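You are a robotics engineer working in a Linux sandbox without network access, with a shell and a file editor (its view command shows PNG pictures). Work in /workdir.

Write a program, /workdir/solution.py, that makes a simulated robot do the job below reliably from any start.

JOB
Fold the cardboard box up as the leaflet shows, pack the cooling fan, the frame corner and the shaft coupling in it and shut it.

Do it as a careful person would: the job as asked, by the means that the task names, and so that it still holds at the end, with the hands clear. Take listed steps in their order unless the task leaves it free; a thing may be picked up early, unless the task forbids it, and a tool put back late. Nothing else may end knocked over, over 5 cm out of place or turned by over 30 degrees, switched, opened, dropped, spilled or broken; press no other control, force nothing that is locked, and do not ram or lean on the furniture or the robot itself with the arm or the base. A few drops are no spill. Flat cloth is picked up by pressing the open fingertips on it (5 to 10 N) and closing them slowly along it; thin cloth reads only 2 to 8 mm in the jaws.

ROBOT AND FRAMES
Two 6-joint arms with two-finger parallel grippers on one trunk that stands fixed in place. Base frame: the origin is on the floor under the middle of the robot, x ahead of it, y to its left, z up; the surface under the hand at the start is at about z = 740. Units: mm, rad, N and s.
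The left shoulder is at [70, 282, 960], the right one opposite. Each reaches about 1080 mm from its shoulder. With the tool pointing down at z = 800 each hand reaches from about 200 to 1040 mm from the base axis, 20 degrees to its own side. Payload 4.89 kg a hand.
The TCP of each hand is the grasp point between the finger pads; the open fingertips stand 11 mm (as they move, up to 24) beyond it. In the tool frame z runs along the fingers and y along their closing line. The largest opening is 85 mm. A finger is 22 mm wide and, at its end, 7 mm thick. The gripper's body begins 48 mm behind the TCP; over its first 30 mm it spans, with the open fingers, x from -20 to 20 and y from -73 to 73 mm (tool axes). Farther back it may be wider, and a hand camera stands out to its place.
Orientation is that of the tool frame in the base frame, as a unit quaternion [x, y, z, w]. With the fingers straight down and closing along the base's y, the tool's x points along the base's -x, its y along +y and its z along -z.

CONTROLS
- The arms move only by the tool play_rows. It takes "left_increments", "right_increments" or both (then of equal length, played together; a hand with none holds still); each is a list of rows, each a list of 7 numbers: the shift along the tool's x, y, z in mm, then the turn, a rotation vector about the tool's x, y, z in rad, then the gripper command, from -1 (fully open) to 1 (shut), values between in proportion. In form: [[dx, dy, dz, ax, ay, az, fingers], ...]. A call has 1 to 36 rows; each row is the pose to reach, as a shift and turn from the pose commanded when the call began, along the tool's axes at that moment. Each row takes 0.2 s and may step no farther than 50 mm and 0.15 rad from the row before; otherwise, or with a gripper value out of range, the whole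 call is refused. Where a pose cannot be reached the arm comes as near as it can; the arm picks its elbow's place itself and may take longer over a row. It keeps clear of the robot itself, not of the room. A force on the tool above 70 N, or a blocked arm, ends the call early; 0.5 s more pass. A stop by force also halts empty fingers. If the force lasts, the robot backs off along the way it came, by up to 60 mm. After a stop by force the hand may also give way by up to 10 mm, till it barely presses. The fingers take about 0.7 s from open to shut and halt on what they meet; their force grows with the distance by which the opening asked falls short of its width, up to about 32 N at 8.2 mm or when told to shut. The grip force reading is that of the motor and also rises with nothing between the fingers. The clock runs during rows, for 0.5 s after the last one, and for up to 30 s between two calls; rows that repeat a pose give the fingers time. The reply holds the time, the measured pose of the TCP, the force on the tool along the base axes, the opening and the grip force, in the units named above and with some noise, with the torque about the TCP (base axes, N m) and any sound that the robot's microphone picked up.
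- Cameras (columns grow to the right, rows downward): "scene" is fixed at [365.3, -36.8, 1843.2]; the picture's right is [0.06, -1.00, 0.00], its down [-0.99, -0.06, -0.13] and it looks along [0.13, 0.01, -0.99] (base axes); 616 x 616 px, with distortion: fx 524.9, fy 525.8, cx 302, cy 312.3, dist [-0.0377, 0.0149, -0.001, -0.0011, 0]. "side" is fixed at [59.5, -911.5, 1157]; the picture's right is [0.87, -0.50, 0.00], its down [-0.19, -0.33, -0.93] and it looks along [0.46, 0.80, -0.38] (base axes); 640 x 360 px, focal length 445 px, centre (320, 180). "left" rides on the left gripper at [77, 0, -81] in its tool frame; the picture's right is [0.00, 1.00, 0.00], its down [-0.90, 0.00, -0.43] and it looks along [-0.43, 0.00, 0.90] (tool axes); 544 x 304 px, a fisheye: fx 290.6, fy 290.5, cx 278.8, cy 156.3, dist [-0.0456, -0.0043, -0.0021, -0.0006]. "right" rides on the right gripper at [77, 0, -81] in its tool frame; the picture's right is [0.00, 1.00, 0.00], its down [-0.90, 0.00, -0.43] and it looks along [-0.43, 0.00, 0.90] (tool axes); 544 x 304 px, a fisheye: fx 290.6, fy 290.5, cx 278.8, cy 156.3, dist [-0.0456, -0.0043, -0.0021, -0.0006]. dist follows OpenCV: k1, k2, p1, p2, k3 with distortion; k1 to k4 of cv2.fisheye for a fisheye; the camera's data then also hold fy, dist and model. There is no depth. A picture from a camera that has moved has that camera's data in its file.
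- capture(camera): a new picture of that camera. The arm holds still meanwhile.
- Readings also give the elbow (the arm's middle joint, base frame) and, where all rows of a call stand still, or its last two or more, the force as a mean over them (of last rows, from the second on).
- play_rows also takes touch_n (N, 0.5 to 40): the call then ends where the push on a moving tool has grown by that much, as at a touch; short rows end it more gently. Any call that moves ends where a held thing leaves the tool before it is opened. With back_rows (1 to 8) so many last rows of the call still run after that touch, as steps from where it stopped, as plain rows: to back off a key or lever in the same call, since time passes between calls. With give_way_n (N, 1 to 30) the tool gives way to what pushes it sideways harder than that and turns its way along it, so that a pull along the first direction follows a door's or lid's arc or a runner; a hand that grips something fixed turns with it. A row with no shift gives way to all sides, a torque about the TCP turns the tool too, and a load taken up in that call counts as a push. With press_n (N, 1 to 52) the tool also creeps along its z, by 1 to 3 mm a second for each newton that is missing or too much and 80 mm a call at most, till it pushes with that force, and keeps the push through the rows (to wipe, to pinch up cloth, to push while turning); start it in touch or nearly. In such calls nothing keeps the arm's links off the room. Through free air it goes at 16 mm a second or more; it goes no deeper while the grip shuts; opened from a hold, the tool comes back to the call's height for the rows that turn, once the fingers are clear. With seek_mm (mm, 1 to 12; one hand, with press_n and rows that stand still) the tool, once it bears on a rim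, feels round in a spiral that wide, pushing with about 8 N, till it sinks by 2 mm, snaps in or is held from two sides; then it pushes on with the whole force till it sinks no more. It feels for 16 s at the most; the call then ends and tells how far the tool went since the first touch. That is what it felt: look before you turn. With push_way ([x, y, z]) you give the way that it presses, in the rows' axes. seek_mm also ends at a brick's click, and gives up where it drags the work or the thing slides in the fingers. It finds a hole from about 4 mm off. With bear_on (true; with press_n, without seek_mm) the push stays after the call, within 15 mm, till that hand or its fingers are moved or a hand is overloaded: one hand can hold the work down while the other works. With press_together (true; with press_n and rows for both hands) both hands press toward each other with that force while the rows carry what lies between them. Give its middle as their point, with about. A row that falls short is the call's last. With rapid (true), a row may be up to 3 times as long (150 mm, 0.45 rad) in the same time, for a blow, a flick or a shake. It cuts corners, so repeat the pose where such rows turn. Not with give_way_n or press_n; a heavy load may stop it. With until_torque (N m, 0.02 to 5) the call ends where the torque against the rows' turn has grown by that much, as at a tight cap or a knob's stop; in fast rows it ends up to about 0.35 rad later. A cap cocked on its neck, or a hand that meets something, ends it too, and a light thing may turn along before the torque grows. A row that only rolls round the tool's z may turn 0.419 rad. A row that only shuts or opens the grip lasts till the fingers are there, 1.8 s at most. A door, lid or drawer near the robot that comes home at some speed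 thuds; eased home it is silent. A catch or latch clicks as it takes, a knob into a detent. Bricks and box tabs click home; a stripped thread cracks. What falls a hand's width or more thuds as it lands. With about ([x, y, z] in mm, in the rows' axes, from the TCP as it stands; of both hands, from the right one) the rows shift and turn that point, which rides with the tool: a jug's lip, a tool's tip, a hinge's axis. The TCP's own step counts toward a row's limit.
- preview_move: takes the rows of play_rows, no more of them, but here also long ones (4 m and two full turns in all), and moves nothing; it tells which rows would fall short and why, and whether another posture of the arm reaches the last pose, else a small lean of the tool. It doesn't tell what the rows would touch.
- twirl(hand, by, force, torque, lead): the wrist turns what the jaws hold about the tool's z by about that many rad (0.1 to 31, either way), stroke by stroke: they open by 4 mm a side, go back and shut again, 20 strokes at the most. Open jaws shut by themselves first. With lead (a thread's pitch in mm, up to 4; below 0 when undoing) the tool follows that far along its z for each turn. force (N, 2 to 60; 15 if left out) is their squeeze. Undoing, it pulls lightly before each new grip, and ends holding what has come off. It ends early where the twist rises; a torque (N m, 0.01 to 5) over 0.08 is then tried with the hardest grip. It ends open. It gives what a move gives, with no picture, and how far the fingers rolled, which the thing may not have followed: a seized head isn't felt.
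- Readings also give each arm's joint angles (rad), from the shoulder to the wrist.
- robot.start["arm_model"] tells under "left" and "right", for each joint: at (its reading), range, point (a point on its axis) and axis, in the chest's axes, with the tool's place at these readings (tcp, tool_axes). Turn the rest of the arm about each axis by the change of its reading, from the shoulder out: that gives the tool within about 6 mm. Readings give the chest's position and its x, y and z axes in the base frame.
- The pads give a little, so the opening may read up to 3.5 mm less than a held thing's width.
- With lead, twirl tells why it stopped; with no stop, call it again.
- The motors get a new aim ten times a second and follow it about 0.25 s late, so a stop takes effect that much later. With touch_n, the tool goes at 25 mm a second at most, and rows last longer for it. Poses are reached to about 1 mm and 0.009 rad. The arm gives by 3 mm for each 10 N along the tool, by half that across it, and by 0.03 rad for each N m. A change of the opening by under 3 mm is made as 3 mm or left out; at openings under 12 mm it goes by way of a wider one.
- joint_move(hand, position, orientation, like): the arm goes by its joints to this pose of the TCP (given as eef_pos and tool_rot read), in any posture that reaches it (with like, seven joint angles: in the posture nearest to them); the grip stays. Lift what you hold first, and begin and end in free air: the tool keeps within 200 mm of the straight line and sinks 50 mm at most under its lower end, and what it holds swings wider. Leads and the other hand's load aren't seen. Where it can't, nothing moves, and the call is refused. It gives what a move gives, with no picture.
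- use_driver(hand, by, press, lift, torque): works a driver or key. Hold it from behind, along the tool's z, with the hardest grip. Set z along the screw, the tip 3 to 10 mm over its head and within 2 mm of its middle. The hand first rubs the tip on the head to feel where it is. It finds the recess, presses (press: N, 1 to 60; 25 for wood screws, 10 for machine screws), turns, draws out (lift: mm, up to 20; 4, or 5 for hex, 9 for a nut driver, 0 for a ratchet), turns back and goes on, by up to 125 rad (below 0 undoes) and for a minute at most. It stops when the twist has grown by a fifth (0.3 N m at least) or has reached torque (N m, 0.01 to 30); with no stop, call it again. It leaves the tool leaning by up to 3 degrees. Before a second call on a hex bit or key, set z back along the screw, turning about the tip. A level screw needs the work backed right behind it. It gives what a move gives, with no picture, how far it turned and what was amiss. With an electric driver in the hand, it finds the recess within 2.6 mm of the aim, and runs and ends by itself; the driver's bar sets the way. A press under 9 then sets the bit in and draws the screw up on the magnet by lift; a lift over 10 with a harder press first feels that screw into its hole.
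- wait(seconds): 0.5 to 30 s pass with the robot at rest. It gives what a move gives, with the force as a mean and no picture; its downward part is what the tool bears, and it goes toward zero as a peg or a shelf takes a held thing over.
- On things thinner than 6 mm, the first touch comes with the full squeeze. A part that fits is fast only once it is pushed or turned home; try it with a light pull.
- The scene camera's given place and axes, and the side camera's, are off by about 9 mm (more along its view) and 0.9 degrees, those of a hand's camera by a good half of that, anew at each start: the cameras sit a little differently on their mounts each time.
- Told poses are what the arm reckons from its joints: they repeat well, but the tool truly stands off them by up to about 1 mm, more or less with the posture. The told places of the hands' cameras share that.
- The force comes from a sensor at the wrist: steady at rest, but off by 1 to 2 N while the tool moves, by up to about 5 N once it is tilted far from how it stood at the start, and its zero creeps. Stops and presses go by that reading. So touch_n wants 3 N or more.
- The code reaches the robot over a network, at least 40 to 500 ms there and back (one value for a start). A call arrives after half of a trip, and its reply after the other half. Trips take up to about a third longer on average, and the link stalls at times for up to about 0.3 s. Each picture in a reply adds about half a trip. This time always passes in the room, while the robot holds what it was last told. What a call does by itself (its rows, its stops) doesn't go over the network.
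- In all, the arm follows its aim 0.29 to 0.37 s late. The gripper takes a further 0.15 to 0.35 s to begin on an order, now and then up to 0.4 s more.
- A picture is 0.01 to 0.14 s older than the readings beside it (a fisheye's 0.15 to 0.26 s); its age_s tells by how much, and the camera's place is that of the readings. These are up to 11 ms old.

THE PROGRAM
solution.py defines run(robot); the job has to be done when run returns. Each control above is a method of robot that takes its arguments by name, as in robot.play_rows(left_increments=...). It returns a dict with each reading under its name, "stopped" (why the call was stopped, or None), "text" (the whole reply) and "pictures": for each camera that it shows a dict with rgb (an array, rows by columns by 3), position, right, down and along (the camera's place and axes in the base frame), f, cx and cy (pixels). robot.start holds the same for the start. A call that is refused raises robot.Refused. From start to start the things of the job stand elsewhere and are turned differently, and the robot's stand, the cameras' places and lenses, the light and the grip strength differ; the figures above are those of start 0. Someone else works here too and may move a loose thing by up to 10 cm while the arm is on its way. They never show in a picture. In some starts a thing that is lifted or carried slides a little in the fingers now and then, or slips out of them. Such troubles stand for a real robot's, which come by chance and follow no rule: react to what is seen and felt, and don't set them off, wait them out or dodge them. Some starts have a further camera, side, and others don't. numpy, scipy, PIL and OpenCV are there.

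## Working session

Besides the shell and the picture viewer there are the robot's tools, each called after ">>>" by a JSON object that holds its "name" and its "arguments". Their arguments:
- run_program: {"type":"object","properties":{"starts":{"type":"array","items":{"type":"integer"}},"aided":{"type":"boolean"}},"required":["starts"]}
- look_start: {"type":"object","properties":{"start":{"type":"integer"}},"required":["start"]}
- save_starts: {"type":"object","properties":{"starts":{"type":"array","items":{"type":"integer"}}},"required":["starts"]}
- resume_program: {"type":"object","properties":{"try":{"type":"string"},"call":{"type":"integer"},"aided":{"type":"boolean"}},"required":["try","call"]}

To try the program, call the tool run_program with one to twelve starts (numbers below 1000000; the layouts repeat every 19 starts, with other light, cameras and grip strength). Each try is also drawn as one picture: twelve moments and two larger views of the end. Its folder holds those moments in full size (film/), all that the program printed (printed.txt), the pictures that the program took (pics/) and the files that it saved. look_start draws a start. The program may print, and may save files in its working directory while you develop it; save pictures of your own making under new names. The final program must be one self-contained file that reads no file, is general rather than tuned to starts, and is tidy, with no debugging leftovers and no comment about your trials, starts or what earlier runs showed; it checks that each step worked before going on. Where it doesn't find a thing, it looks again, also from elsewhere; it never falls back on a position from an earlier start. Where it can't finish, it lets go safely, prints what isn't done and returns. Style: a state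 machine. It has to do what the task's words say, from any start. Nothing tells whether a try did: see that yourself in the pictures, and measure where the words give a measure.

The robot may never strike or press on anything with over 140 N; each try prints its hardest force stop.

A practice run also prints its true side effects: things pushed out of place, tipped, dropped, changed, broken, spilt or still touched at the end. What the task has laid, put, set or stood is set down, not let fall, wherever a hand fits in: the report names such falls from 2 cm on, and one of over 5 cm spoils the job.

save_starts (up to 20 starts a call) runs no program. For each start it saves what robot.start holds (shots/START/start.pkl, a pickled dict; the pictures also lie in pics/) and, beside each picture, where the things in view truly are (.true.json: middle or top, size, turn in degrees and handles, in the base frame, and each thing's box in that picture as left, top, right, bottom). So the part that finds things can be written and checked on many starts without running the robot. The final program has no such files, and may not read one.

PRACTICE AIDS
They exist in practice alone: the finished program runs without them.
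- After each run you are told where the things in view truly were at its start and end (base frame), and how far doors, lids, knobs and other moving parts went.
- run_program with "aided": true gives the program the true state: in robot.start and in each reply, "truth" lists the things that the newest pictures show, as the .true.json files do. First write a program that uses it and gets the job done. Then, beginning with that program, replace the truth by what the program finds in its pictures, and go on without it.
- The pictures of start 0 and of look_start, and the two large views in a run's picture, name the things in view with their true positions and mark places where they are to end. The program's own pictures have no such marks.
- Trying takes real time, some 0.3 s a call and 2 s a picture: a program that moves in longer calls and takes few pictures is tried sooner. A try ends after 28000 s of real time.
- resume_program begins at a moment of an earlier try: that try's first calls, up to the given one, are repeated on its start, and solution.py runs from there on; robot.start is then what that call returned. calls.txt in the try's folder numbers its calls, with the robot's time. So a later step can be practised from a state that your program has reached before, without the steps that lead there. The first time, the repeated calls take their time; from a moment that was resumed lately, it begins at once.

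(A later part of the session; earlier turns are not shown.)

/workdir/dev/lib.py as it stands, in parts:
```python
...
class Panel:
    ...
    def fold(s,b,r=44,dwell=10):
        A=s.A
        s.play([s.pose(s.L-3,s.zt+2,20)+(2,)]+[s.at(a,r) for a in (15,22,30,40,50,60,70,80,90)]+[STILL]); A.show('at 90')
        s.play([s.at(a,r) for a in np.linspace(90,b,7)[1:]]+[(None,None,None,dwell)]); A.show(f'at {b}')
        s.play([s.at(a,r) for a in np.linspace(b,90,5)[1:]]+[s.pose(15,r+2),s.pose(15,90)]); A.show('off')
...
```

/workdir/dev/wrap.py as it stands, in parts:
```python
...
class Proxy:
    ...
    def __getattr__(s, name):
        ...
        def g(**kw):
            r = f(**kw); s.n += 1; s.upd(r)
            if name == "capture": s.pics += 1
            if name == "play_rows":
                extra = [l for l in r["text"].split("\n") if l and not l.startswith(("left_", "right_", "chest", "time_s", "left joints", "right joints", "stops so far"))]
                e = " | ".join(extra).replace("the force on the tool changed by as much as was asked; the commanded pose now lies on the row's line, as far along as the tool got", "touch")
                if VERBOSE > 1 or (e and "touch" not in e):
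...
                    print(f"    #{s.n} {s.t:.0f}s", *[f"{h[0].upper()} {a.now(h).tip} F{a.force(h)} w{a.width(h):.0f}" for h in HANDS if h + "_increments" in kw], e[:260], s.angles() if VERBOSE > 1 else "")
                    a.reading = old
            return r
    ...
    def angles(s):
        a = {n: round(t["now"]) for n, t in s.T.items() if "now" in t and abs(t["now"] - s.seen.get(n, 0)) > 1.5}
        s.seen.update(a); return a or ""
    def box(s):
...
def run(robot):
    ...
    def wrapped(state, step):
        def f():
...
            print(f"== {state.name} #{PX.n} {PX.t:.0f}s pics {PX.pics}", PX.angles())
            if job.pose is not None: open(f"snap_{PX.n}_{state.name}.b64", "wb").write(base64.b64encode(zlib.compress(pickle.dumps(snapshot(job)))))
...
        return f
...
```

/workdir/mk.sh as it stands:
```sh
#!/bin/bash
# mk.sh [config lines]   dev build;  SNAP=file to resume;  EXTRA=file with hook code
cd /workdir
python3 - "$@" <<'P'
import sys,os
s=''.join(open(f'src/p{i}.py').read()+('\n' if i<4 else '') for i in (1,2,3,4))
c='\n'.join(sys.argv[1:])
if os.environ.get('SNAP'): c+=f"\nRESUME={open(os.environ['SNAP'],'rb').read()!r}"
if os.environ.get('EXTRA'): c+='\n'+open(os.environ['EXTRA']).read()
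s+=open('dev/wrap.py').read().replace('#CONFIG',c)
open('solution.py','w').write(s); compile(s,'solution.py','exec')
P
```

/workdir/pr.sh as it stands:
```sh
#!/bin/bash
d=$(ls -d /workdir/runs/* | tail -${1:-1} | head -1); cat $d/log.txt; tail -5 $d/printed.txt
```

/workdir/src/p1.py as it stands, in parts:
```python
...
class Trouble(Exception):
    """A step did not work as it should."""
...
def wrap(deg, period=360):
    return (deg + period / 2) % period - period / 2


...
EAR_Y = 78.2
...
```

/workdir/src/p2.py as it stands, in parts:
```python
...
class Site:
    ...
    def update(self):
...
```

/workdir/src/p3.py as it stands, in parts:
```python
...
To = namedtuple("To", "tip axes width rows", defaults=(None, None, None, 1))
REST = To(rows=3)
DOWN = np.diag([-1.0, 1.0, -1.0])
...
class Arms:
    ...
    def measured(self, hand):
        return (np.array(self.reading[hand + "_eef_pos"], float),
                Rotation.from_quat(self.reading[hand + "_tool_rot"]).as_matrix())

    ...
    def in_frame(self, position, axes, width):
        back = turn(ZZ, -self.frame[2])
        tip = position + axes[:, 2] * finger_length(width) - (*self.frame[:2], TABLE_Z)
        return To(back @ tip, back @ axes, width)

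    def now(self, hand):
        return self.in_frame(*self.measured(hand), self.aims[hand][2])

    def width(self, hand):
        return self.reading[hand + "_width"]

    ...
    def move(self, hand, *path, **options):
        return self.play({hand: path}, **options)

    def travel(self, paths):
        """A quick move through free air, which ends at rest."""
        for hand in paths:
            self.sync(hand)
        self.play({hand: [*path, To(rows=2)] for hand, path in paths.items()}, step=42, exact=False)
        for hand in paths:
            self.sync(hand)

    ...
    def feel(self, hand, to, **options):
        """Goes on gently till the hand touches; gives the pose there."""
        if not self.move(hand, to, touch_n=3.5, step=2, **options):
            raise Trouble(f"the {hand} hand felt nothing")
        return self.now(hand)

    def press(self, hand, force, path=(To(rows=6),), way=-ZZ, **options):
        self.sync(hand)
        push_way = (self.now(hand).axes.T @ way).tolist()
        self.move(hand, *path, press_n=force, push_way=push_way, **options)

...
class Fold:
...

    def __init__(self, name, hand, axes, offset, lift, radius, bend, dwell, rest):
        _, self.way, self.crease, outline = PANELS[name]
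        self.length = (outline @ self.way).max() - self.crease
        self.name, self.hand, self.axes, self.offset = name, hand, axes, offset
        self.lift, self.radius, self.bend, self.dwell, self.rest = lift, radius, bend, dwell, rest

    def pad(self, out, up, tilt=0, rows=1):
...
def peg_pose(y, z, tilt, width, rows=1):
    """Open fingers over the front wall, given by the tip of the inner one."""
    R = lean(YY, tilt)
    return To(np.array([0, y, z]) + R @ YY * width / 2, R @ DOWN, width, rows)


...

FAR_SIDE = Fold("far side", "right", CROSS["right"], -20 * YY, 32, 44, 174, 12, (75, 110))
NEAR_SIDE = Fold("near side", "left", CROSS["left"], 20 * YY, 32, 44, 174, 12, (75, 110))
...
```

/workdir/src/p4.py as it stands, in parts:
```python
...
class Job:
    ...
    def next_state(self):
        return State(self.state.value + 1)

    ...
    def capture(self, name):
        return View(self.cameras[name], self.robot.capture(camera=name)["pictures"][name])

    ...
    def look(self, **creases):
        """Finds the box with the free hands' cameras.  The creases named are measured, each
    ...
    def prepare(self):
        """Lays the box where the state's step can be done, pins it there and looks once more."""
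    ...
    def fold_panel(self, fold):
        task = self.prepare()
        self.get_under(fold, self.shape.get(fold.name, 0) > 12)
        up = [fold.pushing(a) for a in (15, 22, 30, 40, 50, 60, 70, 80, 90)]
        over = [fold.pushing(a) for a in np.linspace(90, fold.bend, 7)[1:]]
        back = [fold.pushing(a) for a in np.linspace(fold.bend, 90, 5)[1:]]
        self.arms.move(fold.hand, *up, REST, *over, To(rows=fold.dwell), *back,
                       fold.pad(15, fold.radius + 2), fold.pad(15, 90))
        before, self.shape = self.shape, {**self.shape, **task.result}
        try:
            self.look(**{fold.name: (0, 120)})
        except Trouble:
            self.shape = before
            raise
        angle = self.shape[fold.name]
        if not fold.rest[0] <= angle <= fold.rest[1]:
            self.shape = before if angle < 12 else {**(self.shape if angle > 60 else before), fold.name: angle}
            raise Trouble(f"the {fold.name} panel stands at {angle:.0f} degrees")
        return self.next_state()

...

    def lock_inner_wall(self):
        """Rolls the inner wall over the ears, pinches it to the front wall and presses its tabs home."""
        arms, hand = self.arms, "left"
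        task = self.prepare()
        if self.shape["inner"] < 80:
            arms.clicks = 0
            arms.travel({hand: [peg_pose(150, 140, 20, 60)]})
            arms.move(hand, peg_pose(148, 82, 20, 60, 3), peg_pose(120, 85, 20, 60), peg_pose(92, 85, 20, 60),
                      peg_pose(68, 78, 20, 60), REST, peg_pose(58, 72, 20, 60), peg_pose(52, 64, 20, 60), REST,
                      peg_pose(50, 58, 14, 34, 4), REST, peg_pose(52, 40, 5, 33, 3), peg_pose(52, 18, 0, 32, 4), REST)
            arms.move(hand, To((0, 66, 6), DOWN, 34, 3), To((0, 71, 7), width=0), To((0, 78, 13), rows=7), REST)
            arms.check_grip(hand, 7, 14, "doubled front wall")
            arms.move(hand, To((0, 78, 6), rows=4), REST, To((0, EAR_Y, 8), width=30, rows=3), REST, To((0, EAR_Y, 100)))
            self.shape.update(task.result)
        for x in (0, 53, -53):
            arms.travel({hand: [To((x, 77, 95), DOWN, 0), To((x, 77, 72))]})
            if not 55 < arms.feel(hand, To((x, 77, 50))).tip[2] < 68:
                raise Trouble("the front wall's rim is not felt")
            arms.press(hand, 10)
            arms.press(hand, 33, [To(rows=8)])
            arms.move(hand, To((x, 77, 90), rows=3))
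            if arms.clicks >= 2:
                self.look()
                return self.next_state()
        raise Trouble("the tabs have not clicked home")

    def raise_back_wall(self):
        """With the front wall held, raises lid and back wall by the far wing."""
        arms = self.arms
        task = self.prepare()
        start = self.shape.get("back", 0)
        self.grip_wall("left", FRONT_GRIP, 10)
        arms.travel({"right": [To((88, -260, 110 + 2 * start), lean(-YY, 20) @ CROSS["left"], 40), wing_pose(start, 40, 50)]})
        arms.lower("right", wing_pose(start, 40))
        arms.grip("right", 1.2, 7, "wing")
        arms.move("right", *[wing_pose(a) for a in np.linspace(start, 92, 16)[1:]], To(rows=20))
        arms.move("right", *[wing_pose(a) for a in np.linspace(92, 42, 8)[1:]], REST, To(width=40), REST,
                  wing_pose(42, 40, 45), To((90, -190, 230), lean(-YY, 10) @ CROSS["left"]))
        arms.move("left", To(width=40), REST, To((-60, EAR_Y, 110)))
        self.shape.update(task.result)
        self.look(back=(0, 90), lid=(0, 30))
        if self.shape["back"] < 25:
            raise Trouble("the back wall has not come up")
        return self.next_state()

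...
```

```bash
cd /workdir && python3 - <<'E'
p='dev/wrap.py'; s=open(p).read()
s=s.replace("""            if STOP and state.name == STOP: raise Stop
""","")
s=s.replace("""            if HOOK: HOOK(job, state)
            return step()""","""            if STOP and state.name == STOP: raise Stop
            if HOOK: HOOK(job, state)
            return step()""")
s=s.replace("""a = s.job.arms; old = a.reading; a.reading = r""","""a = s.job.arms; old = a.reading; a.reading = r; tip = lambda h: a.in_frame(*a.measured(h), min(85, max(0, a.width(h)))).tip""").replace("{a.now(h).tip} F","{tip(h)} F")
s=s.replace("""a = {n: round(t["now"])""","""a = {n.replace(" wall", "").replace("left ", "F.").replace("right ", "N.").replace("wall top", "rim"): round(t["now"])""").replace("""s.seen.get(n, 0)) > 1.5}
        s.seen.update(a); return a or \"\"""","""s.seen.get(n, 0)) > 1.5}
        s.seen.update({n: t["now"] for n, t in s.T.items() if "now" in t and abs(t["now"] - s.seen.get(n, 0)) > 1.5})
        return " ".join(f"{k}={v}" for k, v in a.items())""")
open(p,'w').write(s)
E
cat > dev/x1.py <<'E'
STOP='INNER_WALL'
def HOOK(job,state):
    if state: return
    arms=job.arms; h='left'
    arms.travel({h:[peg_pose(150,140,20,60)]})
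    arms.move(h, peg_pose(148, 82, 20, 60, 3), peg_pose(120, 85, 20, 60), peg_pose(92, 85, 20, 60), peg_pose(68, 78, 20, 60), REST)
    for w in ([peg_pose(58, 72, 20, 60), peg_pose(52, 64, 20, 60)],[peg_pose(50, 58, 14, 34, 4)],[peg_pose(52, 40, 5, 33, 3)],[peg_pose(52, 18, 0, 32, 4)]):
        arms.move(h,*w,REST); job.capture('right'); job.capture('left')
E
SNAP=runs/027_start5/snap_109_INNER_WALL.b64 EXTRA=dev/x1.py ./mk.sh VERBOSE=2; sed -n 107,111p runs/027_start5/calls.txt
```

```text
107 301.1 s play_rows
108 303.3 s play_rows
109 303.8 s capture
110 304.8 s preview_move
111 307.0 s play_rows
```

>>> {"name": "resume_program", "arguments": {"try": "027_start5", "call": 109, "aided": true}}

```text
start 5: the program ran to its end; ended at 327 s after 15 calls; force stops 0; side effects: spares is still touched; spares front is still touched; spares inner is still touched; picture: runs/029_start5/film.png
truly, at the start (base frame, mm): cardboard box middle [472.0, -186.0, 741.0], turned 174.0 degrees; cooling fan middle [669.0, 101.0, 758.0], turned -134.0 degrees; cardboard box inside top [472.0, -188.0, 743.0], turned 174.0 degrees; frame corner middle [613.0, 166.0, 762.0], turned -148.0 degrees; shaft coupling middle [558.0, 231.0, 763.0], turned -140.0 degrees; cardboard box left back ear middle [584.0, -307.0, 741.0], turned to 0.0 degrees (shut 90.0, open 0.0); cardboard box leaflet middle [812.0, -261.0, 873.0], turned -103.0 degrees; cardboard box left side middle [596.0, -200.0, 741.0], turned to 0.0 degrees (shut 90.0, open 0.0); cardboard box left lid wing middle [561.0, -414.0, 741.0], turned to 0.0 degrees (shut 90.0, open 0.0); cardboard box back wall middle [460.0, -294.0, 741.0], turned to -0.0 degrees (shut 90.0, open 0.0); spares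 board middle [613.0, 166.0, 744.0], turned -140.0 degrees; cardboard box lid middle [449.0, -398.0, 741.0], turned to 0.0 degrees (shut 90.0, open 0.0); cardboard box left front ear middle [608.0, -93.0, 741.0], turned to -0.0 degrees (shut 90.0, open 0.0); cardboard box lid flap middle [437.0, -497.0, 741.0], turned to 0.0 degrees (shut 90.0, open 0.0); cardboard box front wall middle [485.0, -77.0, 741.0], turned to -0.0 degrees (shut 90.0, open 0.0); cardboard box right back ear middle [337.0, -279.0, 741.0], turned to 0.0 degrees (shut 90.0, open 0.0)
truly, at the end (base frame, mm): cardboard box middle [517.0, -300.0, 741.0], turned 179.0 degrees; cooling fan middle [669.0, 101.0, 758.0], turned -134.0 degrees; cardboard box inside top [516.0, -301.0, 743.0], turned 179.0 degrees; frame corner middle [613.0, 166.0, 762.0], turned -148.0 degrees; shaft coupling middle [558.0, 231.0, 763.0], turned -140.0 degrees; cardboard box inner wall middle [518.0, -238.0, 777.0], turned to 91.3 degrees (shut 90.0, open 0.0); cardboard box wall top middle [518.0, -222.0, 798.0], turned to 57.7 degrees (shut 90.0, open 0.0); cardboard box front wall middle [518.0, -218.0, 769.0], turned to 90.5 degrees (shut 90.0, open 0.0); cardboard box back wall middle [514.0, -409.0, 742.0], turned to 0.3 degrees (shut 90.0, open 0.0); cardboard box right front ear middle [449.0, -221.0, 771.0], turned to 92.4 degrees (shut 90.0, open 0.0); cardboard box left front ear middle [587.0, -224.0, 771.0], turned to 92.4 degrees (shut 90.0, open 0.0); cardboard box left back ear middle [584.0, -382.0, 770.0], turned to 85.5 degrees (shut 90.0, open 0.0); cardboard box right back ear middle [446.0, -379.0, 770.0], turned to 85.9 degrees (shut 90.0, open 0.0); cardboard box left side middle [615.0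, -302.0, 769.0], turned to 86.8 degrees (shut 90.0, open 0.0); cardboard box right side middle [418.0, -298.0, 769.0], turned to 86.8 degrees (shut 90.0, open 0.0); cardboard box lid middle [512.0, -513.0, 742.0], turned to -0.3 degrees (shut 90.0, open 0.0)
truly, parts that move: cardboard box left back ear turns from 90 (shut) to 0 (open) degrees: 0 at the start, -31.5 to 156.8 on the way, 85.5 at the end; cardboard box left side turns from 90 (shut) to 0 (open) degrees: 0 at the start, 0 to 89.9 on the way, 86.8 at the end; cardboard box left lid wing turns from 90 (shut) to 0 (open) degrees: 0 at the start, 0 to 0 on the way, 0 at the end; cardboard box back wall turns from 90 (shut) to 0 (open) degrees: -0 at the start, -0 to 0.4 on the way, 0.3 at the end; cardboard box lid turns from 90 (shut) to 0 (open) degrees: 0 at the start, -0.4 to 0 on the way, -0.3 at the end; cardboard box left front ear turns from 90 (shut) to 0 (open) degrees: -0 at the start, -31.5 to 156.2 on the way, 92.4 at the end; cardboard box lid flap turns from 90 (shut) to 0 (open) degrees: 0 at the start, 0 to 0 on the way, 0 at the end; cardboard box front wall turns from 90 (shut) to 0 (open) degrees: -0 at the start, -0 to 92.3 on the way, 90.5 at the end
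```

```bash
cd /workdir && ./pr.sh | cut -c1-250; python3 mont.py -1 right,left 2 600
```

```text
== INNER_WALL #0 304s pics 0 F.back ear=86 N.back ear=86 F.side=82 N.side=81 F.front ear=86 N.front ear=86 front=46 inner=7 rim=23
    #1 306s L [ -0.3 178.  130.1] F[ 1.  -0.4  0.2] w60  
    #2 309s L [-0.1 95.7 68.2] F[2.1 1.3 2. ] w60  F.front ear=92 N.front ear=92 front=88 inner=11 rim=38
    #3 311s L [-0.  79.2 57. ] F[0.1 1.1 6.7] w62  F.front ear=105 N.front ear=104 front=92 inner=16 rim=54
    #6 316s L [ 0.2 66.1 59.1] F[ 0.6  3.  10.4] w35  inner=23 rim=57
    #9 320s L [ 0.1 65.9 53.6] F[-4.6  1.4 27.1] w37  F.side=83 N.side=83 F.front ear=102 N.front ear=102 inner=61 rim=40
    #12 324s L [ 0.5 68.8 20. ] F[1.6 1.9 2.1] w32 stopped in row 7 (left hand): the held thing left the tool; the commanded pose is now the measured one F.side=87 N.side=87 F.front ear=92 N.front ear=92 front=90 inner=91 rim=58
    #13 326s L [ 0.5 68.4 20. ] F[0.9 3.7 4.2] w32  
== end #15 326s pics 8 {}
/workdir/runs/029_start5 9
```

View /workdir/tmp/a.png

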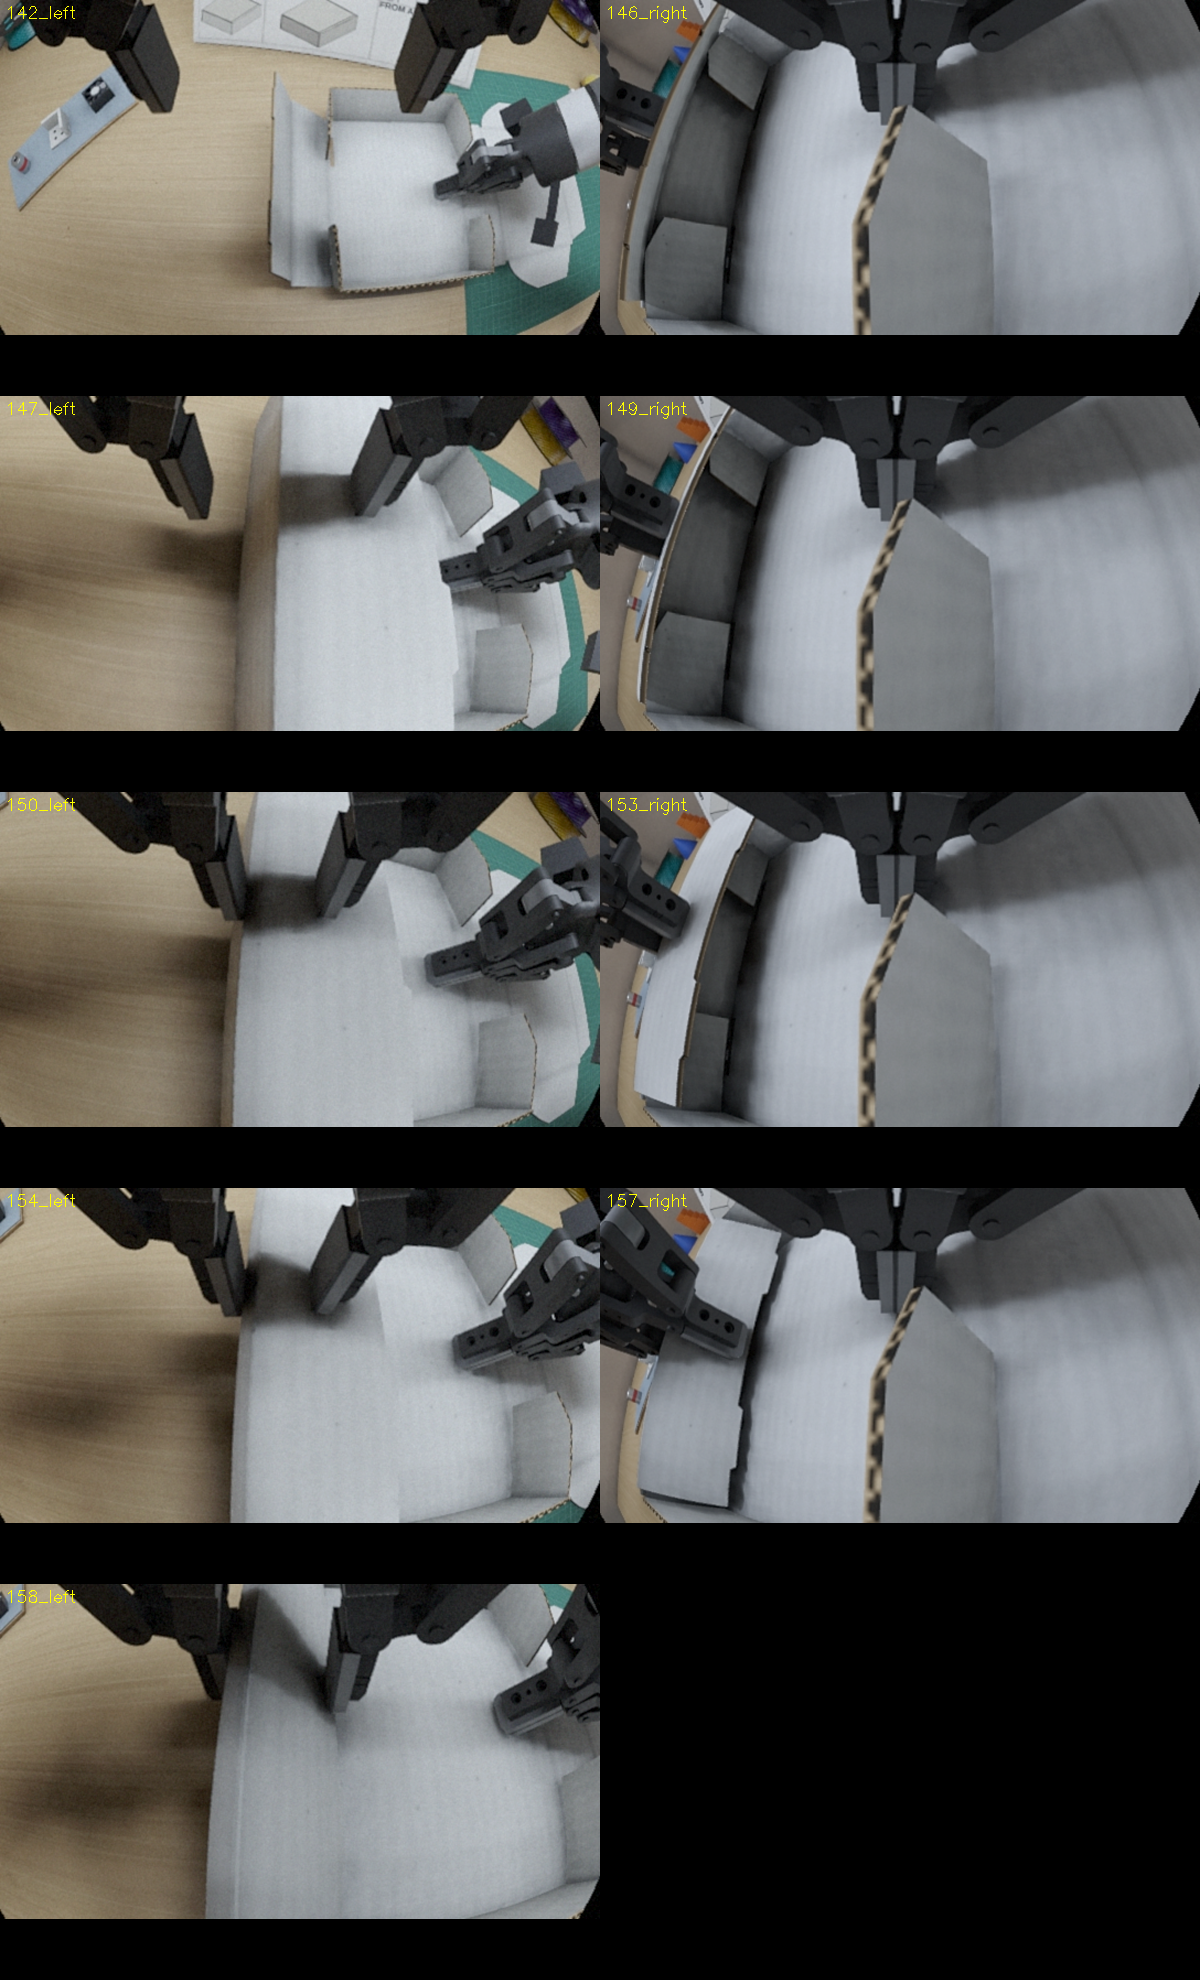

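```bash
cd /workdir && cat > dev/x1.py <<'E'
STOP='INNER_WALL'
def HOOK(job,state):
    if state: return
    arms=job.arms; h='left'
    arms.travel({h:[peg_pose(150,140,20,60)]})
    arms.move(h, peg_pose(148, 82, 20, 60, 3), peg_pose(120, 90, 20, 60), peg_pose(92, 92, 20, 60), peg_pose(68, 88, 20, 60), REST)
    for w in ([peg_pose(54, 80, 20, 60), peg_pose(46, 70, 20, 60)],[peg_pose(46, 62, 20, 44, 3)],[peg_pose(48, 52, 12, 40, 3)],[peg_pose(51, 40, 5, 36, 3)],[peg_pose(53, 28, 0, 33, 3)],[peg_pose(53, 8, 0, 33, 3)]):
        arms.move(h,*w,REST)
    arms.move(h, To((0, 72, 8), width=0), To((0, 78.5, 15), rows=7), REST)
    arms.press(h,25); arms.press(h,45,[To(rows=8)])
    arms.move(h,To(width=30),REST,To((0,EAR_Y,100)))
E
SNAP=runs/027_start5/snap_109_INNER_WALL.b64 EXTRA=dev/x1.py ./mk.sh VERBOSE=2
```

```text
(no output)
```

>>> {"name": "resume_program", "arguments": {"try": "027_start5", "call": 109, "aided": true}}

```text
start 5: the program ran to its end; ended at 344 s after 14 calls; force stops 0; side effects: spares is still touched; picture: runs/030_start5/film.png
truly, at the start (base frame, mm): cardboard box middle [472.0, -186.0, 741.0], turned 174.0 degrees; cooling fan middle [669.0, 101.0, 758.0], turned -134.0 degrees; cardboard box inside top [472.0, -188.0, 743.0], turned 174.0 degrees; frame corner middle [613.0, 166.0, 762.0], turned -148.0 degrees; shaft coupling middle [558.0, 231.0, 763.0], turned -140.0 degrees; cardboard box left back ear middle [584.0, -307.0, 741.0], turned to 0.0 degrees (shut 90.0, open 0.0); cardboard box leaflet middle [812.0, -261.0, 873.0], turned -103.0 degrees; cardboard box left side middle [596.0, -200.0, 741.0], turned to 0.0 degrees (shut 90.0, open 0.0); cardboard box left lid wing middle [561.0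, -414.0, 741.0], turned to 0.0 degrees (shut 90.0, open 0.0); cardboard box back wall middle [460.0, -294.0, 741.0], turned to -0.0 degrees (shut 90.0, open 0.0); spares board middle [613.0, 166.0, 744.0], turned -140.0 degrees; cardboard box lid middle [449.0, -398.0, 741.0], turned to 0.0 degrees (shut 90.0, open 0.0); cardboard box left front ear middle [608.0, -93.0, 741.0], turned to -0.0 degrees (shut 90.0, open 0.0); cardboard box lid flap middle [437.0, -497.0, 741.0], turned to 0.0 degrees (shut 90.0, open 0.0); cardboard box front wall middle [485.0, -77.0, 741.0], turned to -0.0 degrees (shut 90.0, open 0.0); cardboard box right back ear middle [337.0, -279.0, 741.0], turned to 0.0 degrees (shut 90.0, open 0.0)
truly, at the end (base frame, mm): cardboard box middle [516.0, -300.0, 741.0], turned 179.0 degrees; cooling fan middle [669.0, 101.0, 758.0], turned -134.0 degrees; cardboard box inside top [516.0, -302.0, 743.0], turned 179.0 degrees; frame corner middle [613.0, 166.0, 762.0], turned -148.0 degrees; shaft coupling middle [558.0, 231.0, 763.0], turned -140.0 degrees; cardboard box inner wall middle [518.0, -209.0, 803.0], turned to 69.6 degrees (shut 90.0, open 0.0); cardboard box back wall middle [514.0, -410.0, 742.0], turned to 0.4 degrees (shut 90.0, open 0.0); cardboard box wall top middle [518.0, -184.0, 788.0], turned to 33.9 degrees (shut 90.0, open 0.0); cardboard box left back ear middle [586.0, -382.0, 773.0], turned to 85.4 degrees (shut 90.0, open 0.0); cardboard box right back ear middle [443.0, -379.0, 773.0], turned to 85.9 degrees (shut 90.0, open 0.0); cardboard box front wall middle [518.0, -202.0, 763.0], turned to 51.8 degrees (shut 90.0, open 0.0); cardboard box right front ear middle [446.0, -219.0, 773.0], turned to 85.8 degrees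 (shut 90.0, open 0.0); cardboard box left front ear middle [589.0, -221.0, 773.0], turned to 85.6 degrees (shut 90.0, open 0.0); cardboard box left side middle [616.0, -302.0, 769.0], turned to 82.2 degrees (shut 90.0, open 0.0); cardboard box right side middle [416.0, -298.0, 769.0], turned to 81.8 degrees (shut 90.0, open 0.0); cardboard box lid middle [512.0, -513.0, 742.0], turned to -0.5 degrees (shut 90.0, open 0.0)
truly, parts that move: cardboard box left back ear turns from 90 (shut) to 0 (open) degrees: 0 at the start, 0 to 85.5 on the way, 85.4 at the end; cardboard box left side turns from 90 (shut) to 0 (open) degrees: 0 at the start, 0 to 87.9 on the way, 82.2 at the end; cardboard box left lid wing turns from 90 (shut) to 0 (open) degrees: 0 at the start, 0 to 0 on the way, 0 at the end; cardboard box back wall turns from 90 (shut) to 0 (open) degrees: -0 at the start, -0 to 2.1 on the way, 0.4 at the end; cardboard box lid turns from 90 (shut) to 0 (open) degrees: 0 at the start, -0.5 to 0 on the way, -0.5 at the end; cardboard box left front ear turns from 90 (shut) to 0 (open) degrees: -0 at the start, -0 to 99.1 on the way, 85.6 at the end; cardboard box lid flap turns from 90 (shut) to 0 (open) degrees: 0 at the start, 0 to 0 on the way, 0 at the end; cardboard box front wall turns from 90 (shut) to 0 (open) degrees: -0 at the start, -0 to 91.6 on the way, 51.8 at the end
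```

```bash
cd /workdir && ./pr.sh | cut -c1-250
```

```text
== INNER_WALL #0 304s pics 0 F.back ear=86 N.back ear=86 F.side=82 N.side=81 F.front ear=86 N.front ear=86 front=46 inner=7 rim=23
    #1 306s L [ -0.2 178.  130. ] F[ 1.1 -0.5  0.2] w60  
    #2 309s L [-0.1 95.9 78.5] F[0.4 1.  1.5] w60  F.front ear=88 N.front ear=88 front=84 inner=11 rim=36
    #3 311s L [ 0.5 73.7 61.8] F[1.  1.4 5.5] w61  F.front ear=99 N.front ear=99 front=92 inner=19 rim=50
    #4 314s L [ 0.5 65.6 57.4] F[0.6 1.6 6.1] w45  inner=33
    #5 316s L [ 0.7 66.9 52.7] F[1.3 1.  8. ] w41  F.front ear=97 N.front ear=97 inner=54 rim=44
    #6 318s L [ 0.8 67.6 43.4] F[ 0.9 -0.2  8.4] w37  F.side=83 N.side=83 F.front ear=93 N.front ear=93 inner=83 rim=38
    #7 321s L [ 0.5 68.3 31. ] F[ 2.3 -0.7  0.2] w34 stopped in row 6 (left hand): the held thing left the tool; the commanded pose is now the measured one F.front ear=89 N.front ear=89 front=89 inner=100
    #8 323s L [ 0.4 68.5 30.7] F[1.3 0.6 4.1] w34  
    #9 325s L [ 0.  68.4 11.7] F[ 3.  -1.2 -1.1] w34 stopped in row 3 (left hand): the held thing left the tool; the commanded pose is now the measured one F.side=86 N.side=86 inner=108 rim=42
    #10 327s L [-0.2 69.   9.1] F[-0.5 -2.6  1.6] w33  
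    #11 330s L [-0.1 79.8 11. ] F[  2.2   2.2 -11.3] w9  back=2 F.side=88 N.side=88 front=90 inner=121 rim=58
    #12 332s L [ 0.1 80.1  5.3] F[-7.9 14.3 26.1] w9  back=0
    #13 335s L [ 0.9 79.9  3. ] F[-9.5 19.  43.4] w9  inner=119 rim=61
    #14 343s L [-1.  77.1 76.8] F[-0.1 -0.6  0.2] w30  F.side=82 N.side=82 F.front ear=86 N.front ear=86 front=52 inner=70 rim=34
== end #14 343s pics 0 {}
```

```bash
cd /workdir && cat > dev/x1.py <<'E'
STOP='INNER_WALL'
def HOOK(job,state):
    if state: return
    arms=job.arms; h='left'
    arms.travel({h:[peg_pose(150,140,20,60)]})
    arms.move(h, peg_pose(148, 82, 20, 60, 3), peg_pose(120, 85, 20, 60), peg_pose(92, 85, 20, 60), peg_pose(68, 78, 20, 60), REST)
    for w in ([peg_pose(58, 72, 20, 60), peg_pose(53, 64, 20, 60)],[peg_pose(51, 56, 14, 36, 4)],[peg_pose(52, 40, 5, 34, 3)],[peg_pose(52, 18, 0, 34, 4)],[peg_pose(50, 7, 0, 36, 3)]):
        arms.move(h,*w,REST)
    for y,w in ((57,29),(62,24),(67,19),(71,13),(73,13),(75,13),(77,13)):
        arms.move(h,peg_pose(y,7,0,w,2),REST)
    arms.move(h,peg_pose(73,7,0,13,2),To(width=30),REST,To((0,EAR_Y,100)))
E
SNAP=runs/028_start5/snap_98_FRONT_WALL.b64 EXTRA=dev/x1.py ./mk.sh VERBOSE=2
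```

```text
(no output)
```

>>> {"name": "resume_program", "arguments": {"try": "028_start5", "call": 98, "aided": true}}

```text
start 5: the program ran to its end; ended at 349 s after 30 calls; force stops 0; side effects: spares is still touched; picture: runs/031_start5/film.png
truly, at the start (base frame, mm): cardboard box middle [472.0, -186.0, 741.0], turned 174.0 degrees; cooling fan middle [669.0, 101.0, 758.0], turned -134.0 degrees; cardboard box inside top [472.0, -188.0, 743.0], turned 174.0 degrees; frame corner middle [613.0, 166.0, 762.0], turned -148.0 degrees; shaft coupling middle [558.0, 231.0, 763.0], turned -140.0 degrees; cardboard box left back ear middle [584.0, -307.0, 741.0], turned to 0.0 degrees (shut 90.0, open 0.0); cardboard box leaflet middle [812.0, -261.0, 873.0], turned -103.0 degrees; cardboard box left side middle [596.0, -200.0, 741.0], turned to 0.0 degrees (shut 90.0, open 0.0); cardboard box left lid wing middle [561.0, -414.0, 741.0], turned to 0.0 degrees (shut 90.0, open 0.0); cardboard box back wall middle [460.0, -294.0, 741.0], turned to -0.0 degrees (shut 90.0, open 0.0); spares board middle [613.0, 166.0, 744.0], turned -140.0 degrees; cardboard box lid middle [449.0, -398.0, 741.0], turned to 0.0 degrees (shut 90.0, open 0.0); cardboard box left front ear middle [608.0, -93.0, 741.0], turned to -0.0 degrees (shut 90.0, open 0.0); cardboard box lid flap middle [437.0, -497.0, 741.0], turned to 0.0 degrees (shut 90.0, open 0.0); cardboard box front wall middle [485.0, -77.0, 741.0], turned to -0.0 degrees (shut 90.0, open 0.0); cardboard box right back ear middle [337.0, -279.0, 741.0], turned to 0.0 degrees (shut 90.0, open 0.0)
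truly, at the end (base frame, mm): cardboard box middle [516.0, -297.0, 741.0], turned 179.0 degrees; cooling fan middle [669.0, 101.0, 758.0], turned -134.0 degrees; cardboard box inside top [516.0, -299.0, 743.0], turned 179.0 degrees; frame corner middle [613.0, 166.0, 762.0], turned -148.0 degrees; shaft coupling middle [558.0, 231.0, 763.0], turned -140.0 degrees; cardboard box back wall middle [515.0, -406.0, 742.0], turned to 0.5 degrees (shut 90.0, open 0.0); cardboard box wall top middle [517.0, -219.0, 798.0], turned to 69.4 degrees (shut 90.0, open 0.0); cardboard box left back ear middle [583.0, -378.0, 769.0], turned to 85.9 degrees (shut 90.0, open 0.0); cardboard box right back ear middle [448.0, -377.0, 769.0], turned to 85.4 degrees (shut 90.0, open 0.0); cardboard box inner wall middle [517.0, -223.0, 772.0], turned to 109.1 degrees (shut 90.0, open 0.0); cardboard box front wall middle [517.0, -216.0, 769.0], turned to 89.9 degrees (shut 90.0, open 0.0); cardboard box left side middle [613.0, -298.0, 769.0], turned to 90.3 degrees (shut 90.0, open 0.0); cardboard box right side middle [420.0, -296.0, 769.0], turned to 90.3 degrees (shut 90.0, open 0.0); cardboard box left front ear middle [584.0, -219.0, 769.0], turned to 89.6 degrees (shut 90.0, open 0.0); cardboard box right front ear middle [450.0, -218.0, 769.0], turned to 89.6 degrees (shut 90.0, open 0.0); cardboard box lid middle [514.0, -510.0, 742.0], turned to -0.5 degrees (shut 90.0, open 0.0)
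truly, parts that move: cardboard box left back ear turns from 90 (shut) to 0 (open) degrees: 0 at the start, -38.5 to 157.6 on the way, 85.9 at the end; cardboard box left side turns from 90 (shut) to 0 (open) degrees: 0 at the start, 0 to 90.5 on the way, 90.3 at the end; cardboard box left lid wing turns from 90 (shut) to 0 (open) degrees: 0 at the start, 0 to 0 on the way, 0 at the end; cardboard box back wall turns from 90 (shut) to 0 (open) degrees: -0 at the start, -0.2 to 0.5 on the way, 0.5 at the end; cardboard box lid turns from 90 (shut) to 0 (open) degrees: 0 at the start, -0.5 to 0 on the way, -0.5 at the end; cardboard box left front ear turns from 90 (shut) to 0 (open) degrees: -0 at the start, -38.5 to 156.9 on the way, 89.6 at the end; cardboard box lid flap turns from 90 (shut) to 0 (open) degrees: 0 at the start, 0 to 0 on the way, 0 at the end; cardboard box front wall turns from 90 (shut) to 0 (open) degrees: -0 at the start, -0 to 90.7 on the way, 89.9 at the end
```

```bash
cd /workdir && ./pr.sh | cut -c1-250 | sed 's/; the commanded pose is now the measured one//' | tail -n +12; cat runs/031*/calls.txt | sed -n '97,112p'
```

```text
    #12 308s L [-40.4 119.7 235. ] F[-0.1 -0.   0.3] w85  
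  #13 308s fit l q0.74 [74.] [ 516.2 -298.7   -0.9] moved [ 0.3 -1.1  0. ] err [ 0.2 -0.7  0.1]   0.1s
  #13 308s fit l q0.74 [74.] [ 516.2 -298.7   -0.9] moved [ 0.3 -1.1  0. ] err [ 0.2 -0.7  0.1]   0.1s
== INNER_WALL #13 308s pics 2 
    #14 311s L [  1.1 179.1 130.3] F[ 1.  -0.5  0.9] w60  
    #15 314s L [-0.5 96.5 68.2] F[2.3 1.2 2. ] w60  F.front ear=89 N.front ear=89 front=89 inner=9 rim=36
    #16 316s L [-0.5 81.1 56.2] F[0.6 1.6 5.6] w61  F.front ear=94 N.front ear=94 front=91 inner=16 rim=58
    #17 319s L [-0.3 68.1 53.9] F[1.3 1.3 4.8] w37  F.front ear=97 N.front ear=97 rim=75
    #18 321s L [-0.2 67.8 42.6] F[ 0.9 -1.   7.4] w35  F.side=90 N.side=90 F.front ear=93 N.front ear=93 inner=21 rim=98
    #19 324s L [-0.1 68.2 19.6] F[ 0.3 -1.7  3. ] w34  F.front ear=91 N.front ear=91 inner=49
    #20 326s L [-0.8 67.2  7. ] F[-1.2 -2.3  0.9] w38  inner=53
    #21 328s L [-0.8 70.3  4.4] F[ 1.5 -5.1 -4.4] w29  F.front ear=90 N.front ear=90 front=89 inner=63
    #22 331s L [-1.2 71.7  4.1] F[ 2.3 -9.4 -0.8] w25  inner=74 rim=89
    #23 333s L [-1.1 75.1  4.3] F[ 1.1 -7.  -2.8] w20 stopped in row 5 (left hand): the held thing left the tool inner=92 rim=77
    #24 334s L [-1.  75.5  4.4] F[-1.1 -9.4 -5.6] w20  
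    #25 337s L [-0.6 76.9  7.4] F[ 0.3 -6.9 -0.1] w15  inner=103 rim=71
    #26 339s L [-0.5 77.6  7. ] F[ 1.3 -4.6 -1.5] w14 stopped in row 5 (left hand): the held thing left the tool inner=104
    #27 341s L [-0.5 78.   7. ] F[ 0.3 -8.  -1.8] w14  
    #28 343s L [-0.7 78.4  7.5] F[ -1.3 -10.   -2.3] w14  
    #29 345s L [-0.5 81.3  7.3] F[ 0.  -9.1 -2.2] w14  inner=109 rim=69
    #30 348s L [  0.3  78.6 100.6] F[-0.2 -0.1  0.1] w30  
== end #30 348s pics 2 {}
97 276.7 s play_rows
98 277.2 s capture
99 277.9 s preview_move
100 280.2 s play_rows
101 280.7 s capture
102 283.8 s play_rows
103 286.5 s play_rows
104 288.7 s play_rows
105 290.7 s play_rows
106 293.0 s play_rows
107 295.5 s play_rows
108 298.0 s play_rows
109 304.9 s play_rows
110 307.8 s play_rows
111 308.3 s capture
112 311.3 s play_rows
```

```bash
cd /workdir && cat > dev/x1.py <<'E'
STOP='INNER_WALL'
def HOOK(job,state):
    if state: return
    arms=job.arms; h='left'
    arms.travel({h:[peg_pose(150,140,20,60)]})
    arms.move(h, peg_pose(148, 82, 20, 60, 3), peg_pose(120, 85, 20, 60), peg_pose(92, 85, 20, 60), peg_pose(68, 78, 20, 60), REST,
      peg_pose(58, 72, 20, 60), peg_pose(53, 64, 20, 60),peg_pose(51, 56, 14, 36, 4),REST,peg_pose(52, 40, 5, 34, 3),peg_pose(52, 18, 0, 34, 4),peg_pose(52, 11, 0, 34, 2),REST)
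    arms.move(h,*[peg_pose(y,11,0,w,3) for y,w in ((57,29),(62,24),(67,19),(71,13),(75,13))],REST)
    arms.move(h,peg_pose(78,11,0,13,3),REST)
    arms.move(h,peg_pose(79,7,0,13,3),REST)
    arms.move(h,peg_pose(80,4,0,13,3),REST)
    arms.move(h,peg_pose(80,1,0,13,3),REST)
    arms.move(h,peg_pose(73,5,0,13,2),To(width=30),REST,To((0,EAR_Y,100)))
E
SNAP=runs/031_start5/snap_13_INNER_WALL.b64 EXTRA=dev/x1.py ./mk.sh VERBOSE=2
```

```text
(no output)
```

>>> {"name": "resume_program", "arguments": {"try": "031_start5", "call": 111, "aided": true}}

```text
start 5: the program ran to its end; ended at 338 s after 9 calls; force stops 0; side effects: spares is still touched; picture: runs/032_start5/film.png
truly, at the start (base frame, mm): cardboard box middle [472.0, -186.0, 741.0], turned 174.0 degrees; cooling fan middle [669.0, 101.0, 758.0], turned -134.0 degrees; cardboard box inside top [472.0, -188.0, 743.0], turned 174.0 degrees; frame corner middle [613.0, 166.0, 762.0], turned -148.0 degrees; shaft coupling middle [558.0, 231.0, 763.0], turned -140.0 degrees; cardboard box left back ear middle [584.0, -307.0, 741.0], turned to 0.0 degrees (shut 90.0, open 0.0); cardboard box leaflet middle [812.0, -261.0, 873.0], turned -103.0 degrees; cardboard box left side middle [596.0, -200.0, 741.0], turned to 0.0 degrees (shut 90.0, open 0.0); cardboard box left lid wing middle [561.0, -414.0, 741.0], turned to 0.0 degrees (shut 90.0, open 0.0); cardboard box back wall middle [460.0, -294.0, 741.0], turned to -0.0 degrees (shut 90.0, open 0.0); spares board middle [613.0, 166.0, 744.0], turned -140.0 degrees; cardboard box lid middle [449.0, -398.0, 741.0], turned to 0.0 degrees (shut 90.0, open 0.0); cardboard box left front ear middle [608.0, -93.0, 741.0], turned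 to -0.0 degrees (shut 90.0, open 0.0); cardboard box lid flap middle [437.0, -497.0, 741.0], turned to 0.0 degrees (shut 90.0, open 0.0); cardboard box front wall middle [485.0, -77.0, 741.0], turned to -0.0 degrees (shut 90.0, open 0.0); cardboard box right back ear middle [337.0, -279.0, 741.0], turned to 0.0 degrees (shut 90.0, open 0.0)
truly, at the end (base frame, mm): cardboard box middle [516.0, -297.0, 741.0], turned 179.0 degrees; cooling fan middle [669.0, 101.0, 758.0], turned -134.0 degrees; cardboard box inside top [516.0, -299.0, 743.0], turned 179.0 degrees; frame corner middle [613.0, 166.0, 762.0], turned -148.0 degrees; shaft coupling middle [558.0, 231.0, 763.0], turned -140.0 degrees; cardboard box back wall middle [515.0, -406.0, 742.0], turned to 0.4 degrees (shut 90.0, open 0.0); cardboard box wall top middle [517.0, -219.0, 797.0], turned to 80.2 degrees (shut 90.0, open 0.0); cardboard box left back ear middle [583.0, -378.0, 769.0], turned to 85.9 degrees (shut 90.0, open 0.0); cardboard box right back ear middle [448.0, -377.0, 769.0], turned to 85.4 degrees (shut 90.0, open 0.0); cardboard box inner wall middle [517.0, -222.0, 771.0], turned to 99.0 degrees (shut 90.0, open 0.0); cardboard box front wall middle [517.0, -215.0, 769.0], turned to 89.6 degrees (shut 90.0, open 0.0); cardboard box left side middle [613.0, -298.0, 769.0], turned to 89.9 degrees (shut 90.0, open 0.0); cardboard box right side middle [420.0, -296.0, 769.0], turned to 89.7 degrees (shut 90.0, open 0.0); cardboard box left front ear middle [584.0, -219.0, 769.0], turned to 89.6 degrees (shut 90.0, open 0.0); cardboard box right front ear middle [450.0, -218.0, 769.0], turned to 89.6 degrees (shut 90.0, open 0.0); cardboard box lid middle [514.0, -510.0, 742.0], turned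 to -0.4 degrees (shut 90.0, open 0.0)
truly, parts that move: cardboard box left back ear turns from 90 (shut) to 0 (open) degrees: 0 at the start, 0 to 86 on the way, 85.9 at the end; cardboard box left side turns from 90 (shut) to 0 (open) degrees: 0 at the start, 0 to 90.5 on the way, 89.9 at the end; cardboard box left lid wing turns from 90 (shut) to 0 (open) degrees: 0 at the start, 0 to 0 on the way, 0 at the end; cardboard box back wall turns from 90 (shut) to 0 (open) degrees: -0 at the start, -0 to 0.4 on the way, 0.4 at the end; cardboard box lid turns from 90 (shut) to 0 (open) degrees: 0 at the start, -0.4 to 0 on the way, -0.4 at the end; cardboard box left front ear turns from 90 (shut) to 0 (open) degrees: -0 at the start, -0 to 91.4 on the way, 89.6 at the end; cardboard box lid flap turns from 90 (shut) to 0 (open) degrees: 0 at the start, 0 to 0 on the way, 0 at the end; cardboard box front wall turns from 90 (shut) to 0 (open) degrees: -0 at the start, -0 to 90.5 on the way, 89.6 at the end
```

```bash
cd /workdir && sed -i 's/e = " | ".join(extra)\./e = " | ".join(extra).replace("; the commanded pose is now the measured one", "")./' dev/wrap.py; ./pr.sh | cut -c1-250 | sed 's/; the commanded pose is now the measured one//'
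```

```text
== INNER_WALL #0 308s pics 0 F.back ear=86 N.back ear=85 F.side=86 N.side=86 F.front ear=86 N.front ear=86 front=45 inner=7 rim=25
    #1 311s L [  0.3 179.  130.1] F[ 1.  -0.5  0.4] w60  
    #2 318s L [ 0.3 67.7 12.5] F[ 0.2 -2.2  3.6] w34  F.side=90 N.side=90 F.front ear=91 N.front ear=91 front=90 inner=52 rim=98
    #3 324s L [ 0.5 76.5 11.5] F[ -1.2 -12.2   0.1] w15  F.front ear=90 N.front ear=90 inner=101 rim=72
    #4 326s L [ 0.6 78.  11.6] F[ 1.1 -5.6 -1. ] w13 stopped in row 4 (left hand): the held thing left the tool inner=106 rim=70
    #5 328s L [ 0.7 81.2 11.8] F[  2.1 -12.3  -1.4] w14  inner=109
    #6 330s L [ 0.5 82.4 11. ] F[  0.2 -12.1   4.7] w14  inner=104 rim=76
    #7 332s L [ 0.6 82.6  9. ] F[  0.6 -14.3   7.7] w14  inner=100 rim=80
    #8 335s L [ 0.5 82.7  6.3] F[  1.1 -14.1   7.7] w14 heard: click, click 
    #9 338s L [ 0.1 79.4 99.9] F[-0.1 -0.5 -0.3] w30  
== end #9 338s pics 0 {}
```

```bash
cd /workdir && python3 - <<'E'
p='src/p4.py'; s=open(p).read()
a=s.index("    def lock_inner_wall(self):"); b=s.index("    def raise_back_wall(self):")
s=s[:a]+'''    def tuck_inner_wall(self):
        """The inner finger rolls the inner wall over the ears and sweeps its tabs to their slots,
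        where it drags them down.  The outer finger backs the front wall, never past upright."""
        arms, hand = self.arms, "left"
        if self.shape["inner"] < 30:
            over = [peg_pose(150, 140, 20, 60), peg_pose(148, 82, 20, 60, 3), peg_pose(120, 85, 20, 60),
                    peg_pose(92, 85, 20, 60), peg_pose(68, 78, 20, 60), REST, peg_pose(58, 72, 20, 60),
                    peg_pose(53, 64, 20, 60)]
        else:
            over = [peg_pose(100, 150, 35, 70), peg_pose(90, 78, 35, 70, 3), peg_pose(29, 84, 35, 70, 6), REST]
        arms.travel({hand: over[:1]})
        arms.move(hand, *over[1:], peg_pose(51, 56, 14, 36, 4), REST, peg_pose(52, 40, 5, 34, 3),
                  peg_pose(52, 18, 0, 34, 4), peg_pose(52, 12, 0, 34, 2), REST)
        self.shape.update(front=50, rim=46, inner=65)
        arms.move(hand, *[peg_pose(y, 12, 0, width, 3) for y, width in ((57, 29), (62, 24), (67, 19), (71, 13))],
                  peg_pose(78, 12, 0, 13, 6), REST, peg_pose(80, 0, 0, 13, 9), REST)
        arms.move(hand, peg_pose(72, 6, 0, 13, 2), To(width=30), REST, To((0, EAR_Y, 100)))

    def lock_inner_wall(self):
        """Tucks the inner wall in and presses the rim square; the tabs are heard to click home."""
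        arms, hand = self.arms, "left"
        task = self.prepare()
        if self.shape["front"] < 78:
            arms.clicks = 0
            self.tuck_inner_wall()
            if arms.clicks < 2:
                self.look(front=(35, 90))
                if self.shape["front"] < 78:
                    raise Trouble("the inner wall has sprung out again")
        self.shape.update(task.result)
        for x in (0, 53, -53):
            arms.travel({hand: [To((x, 77, 95), DOWN, 0), To((x, 77, 72))]})
            arms.feel(hand, To((x, 77, 50)))
            arms.press(hand, 10)
            height = arms.now(hand).tip[2]
            arms.press(hand, 33, [To(rows=8)])
            arms.move(hand, To((x, 77, 90), rows=3))
            if arms.clicks >= 2:
                break
        self.look(front=(35, 90))
        if self.shape["front"] < 78 or (arms.clicks < 2 and height > 61):
            self.shape.update(rim=46, inner=65)
            raise Trouble("the tabs have not gone home")
        return self.next_state()

'''+s[b:]
s=s.replace("""        self.arms.move(fold.hand, *up, REST, *over, To(rows=fold.dwell), *back,
""","""        again = [*back[:2], *over[3:], To(rows=fold.dwell)] * (fold.strokes - 1)
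        self.arms.move(fold.hand, *up, REST, *over, To(rows=fold.dwell), *again, *back,
""")
open(p,'w').write(s)
p='src/p3.py'; s=open(p).read()
s=s.replace("lift, radius, bend, dwell, rest):","lift, radius, bend, dwell, rest, strokes=1):")
s=s.replace("self.lift, self.radius, self.bend, self.dwell, self.rest = lift, radius, bend, dwell, rest","self.lift, self.radius, self.bend, self.dwell, self.rest = lift, radius, bend, dwell, rest\n        self.strokes = strokes")
s=s.replace("174, 12, (75, 110))","174, 6, (75, 110), 2)")
open(p,'w').write(s)
E
./mk.sh VERBOSE=2
```

```text
(no output)
```

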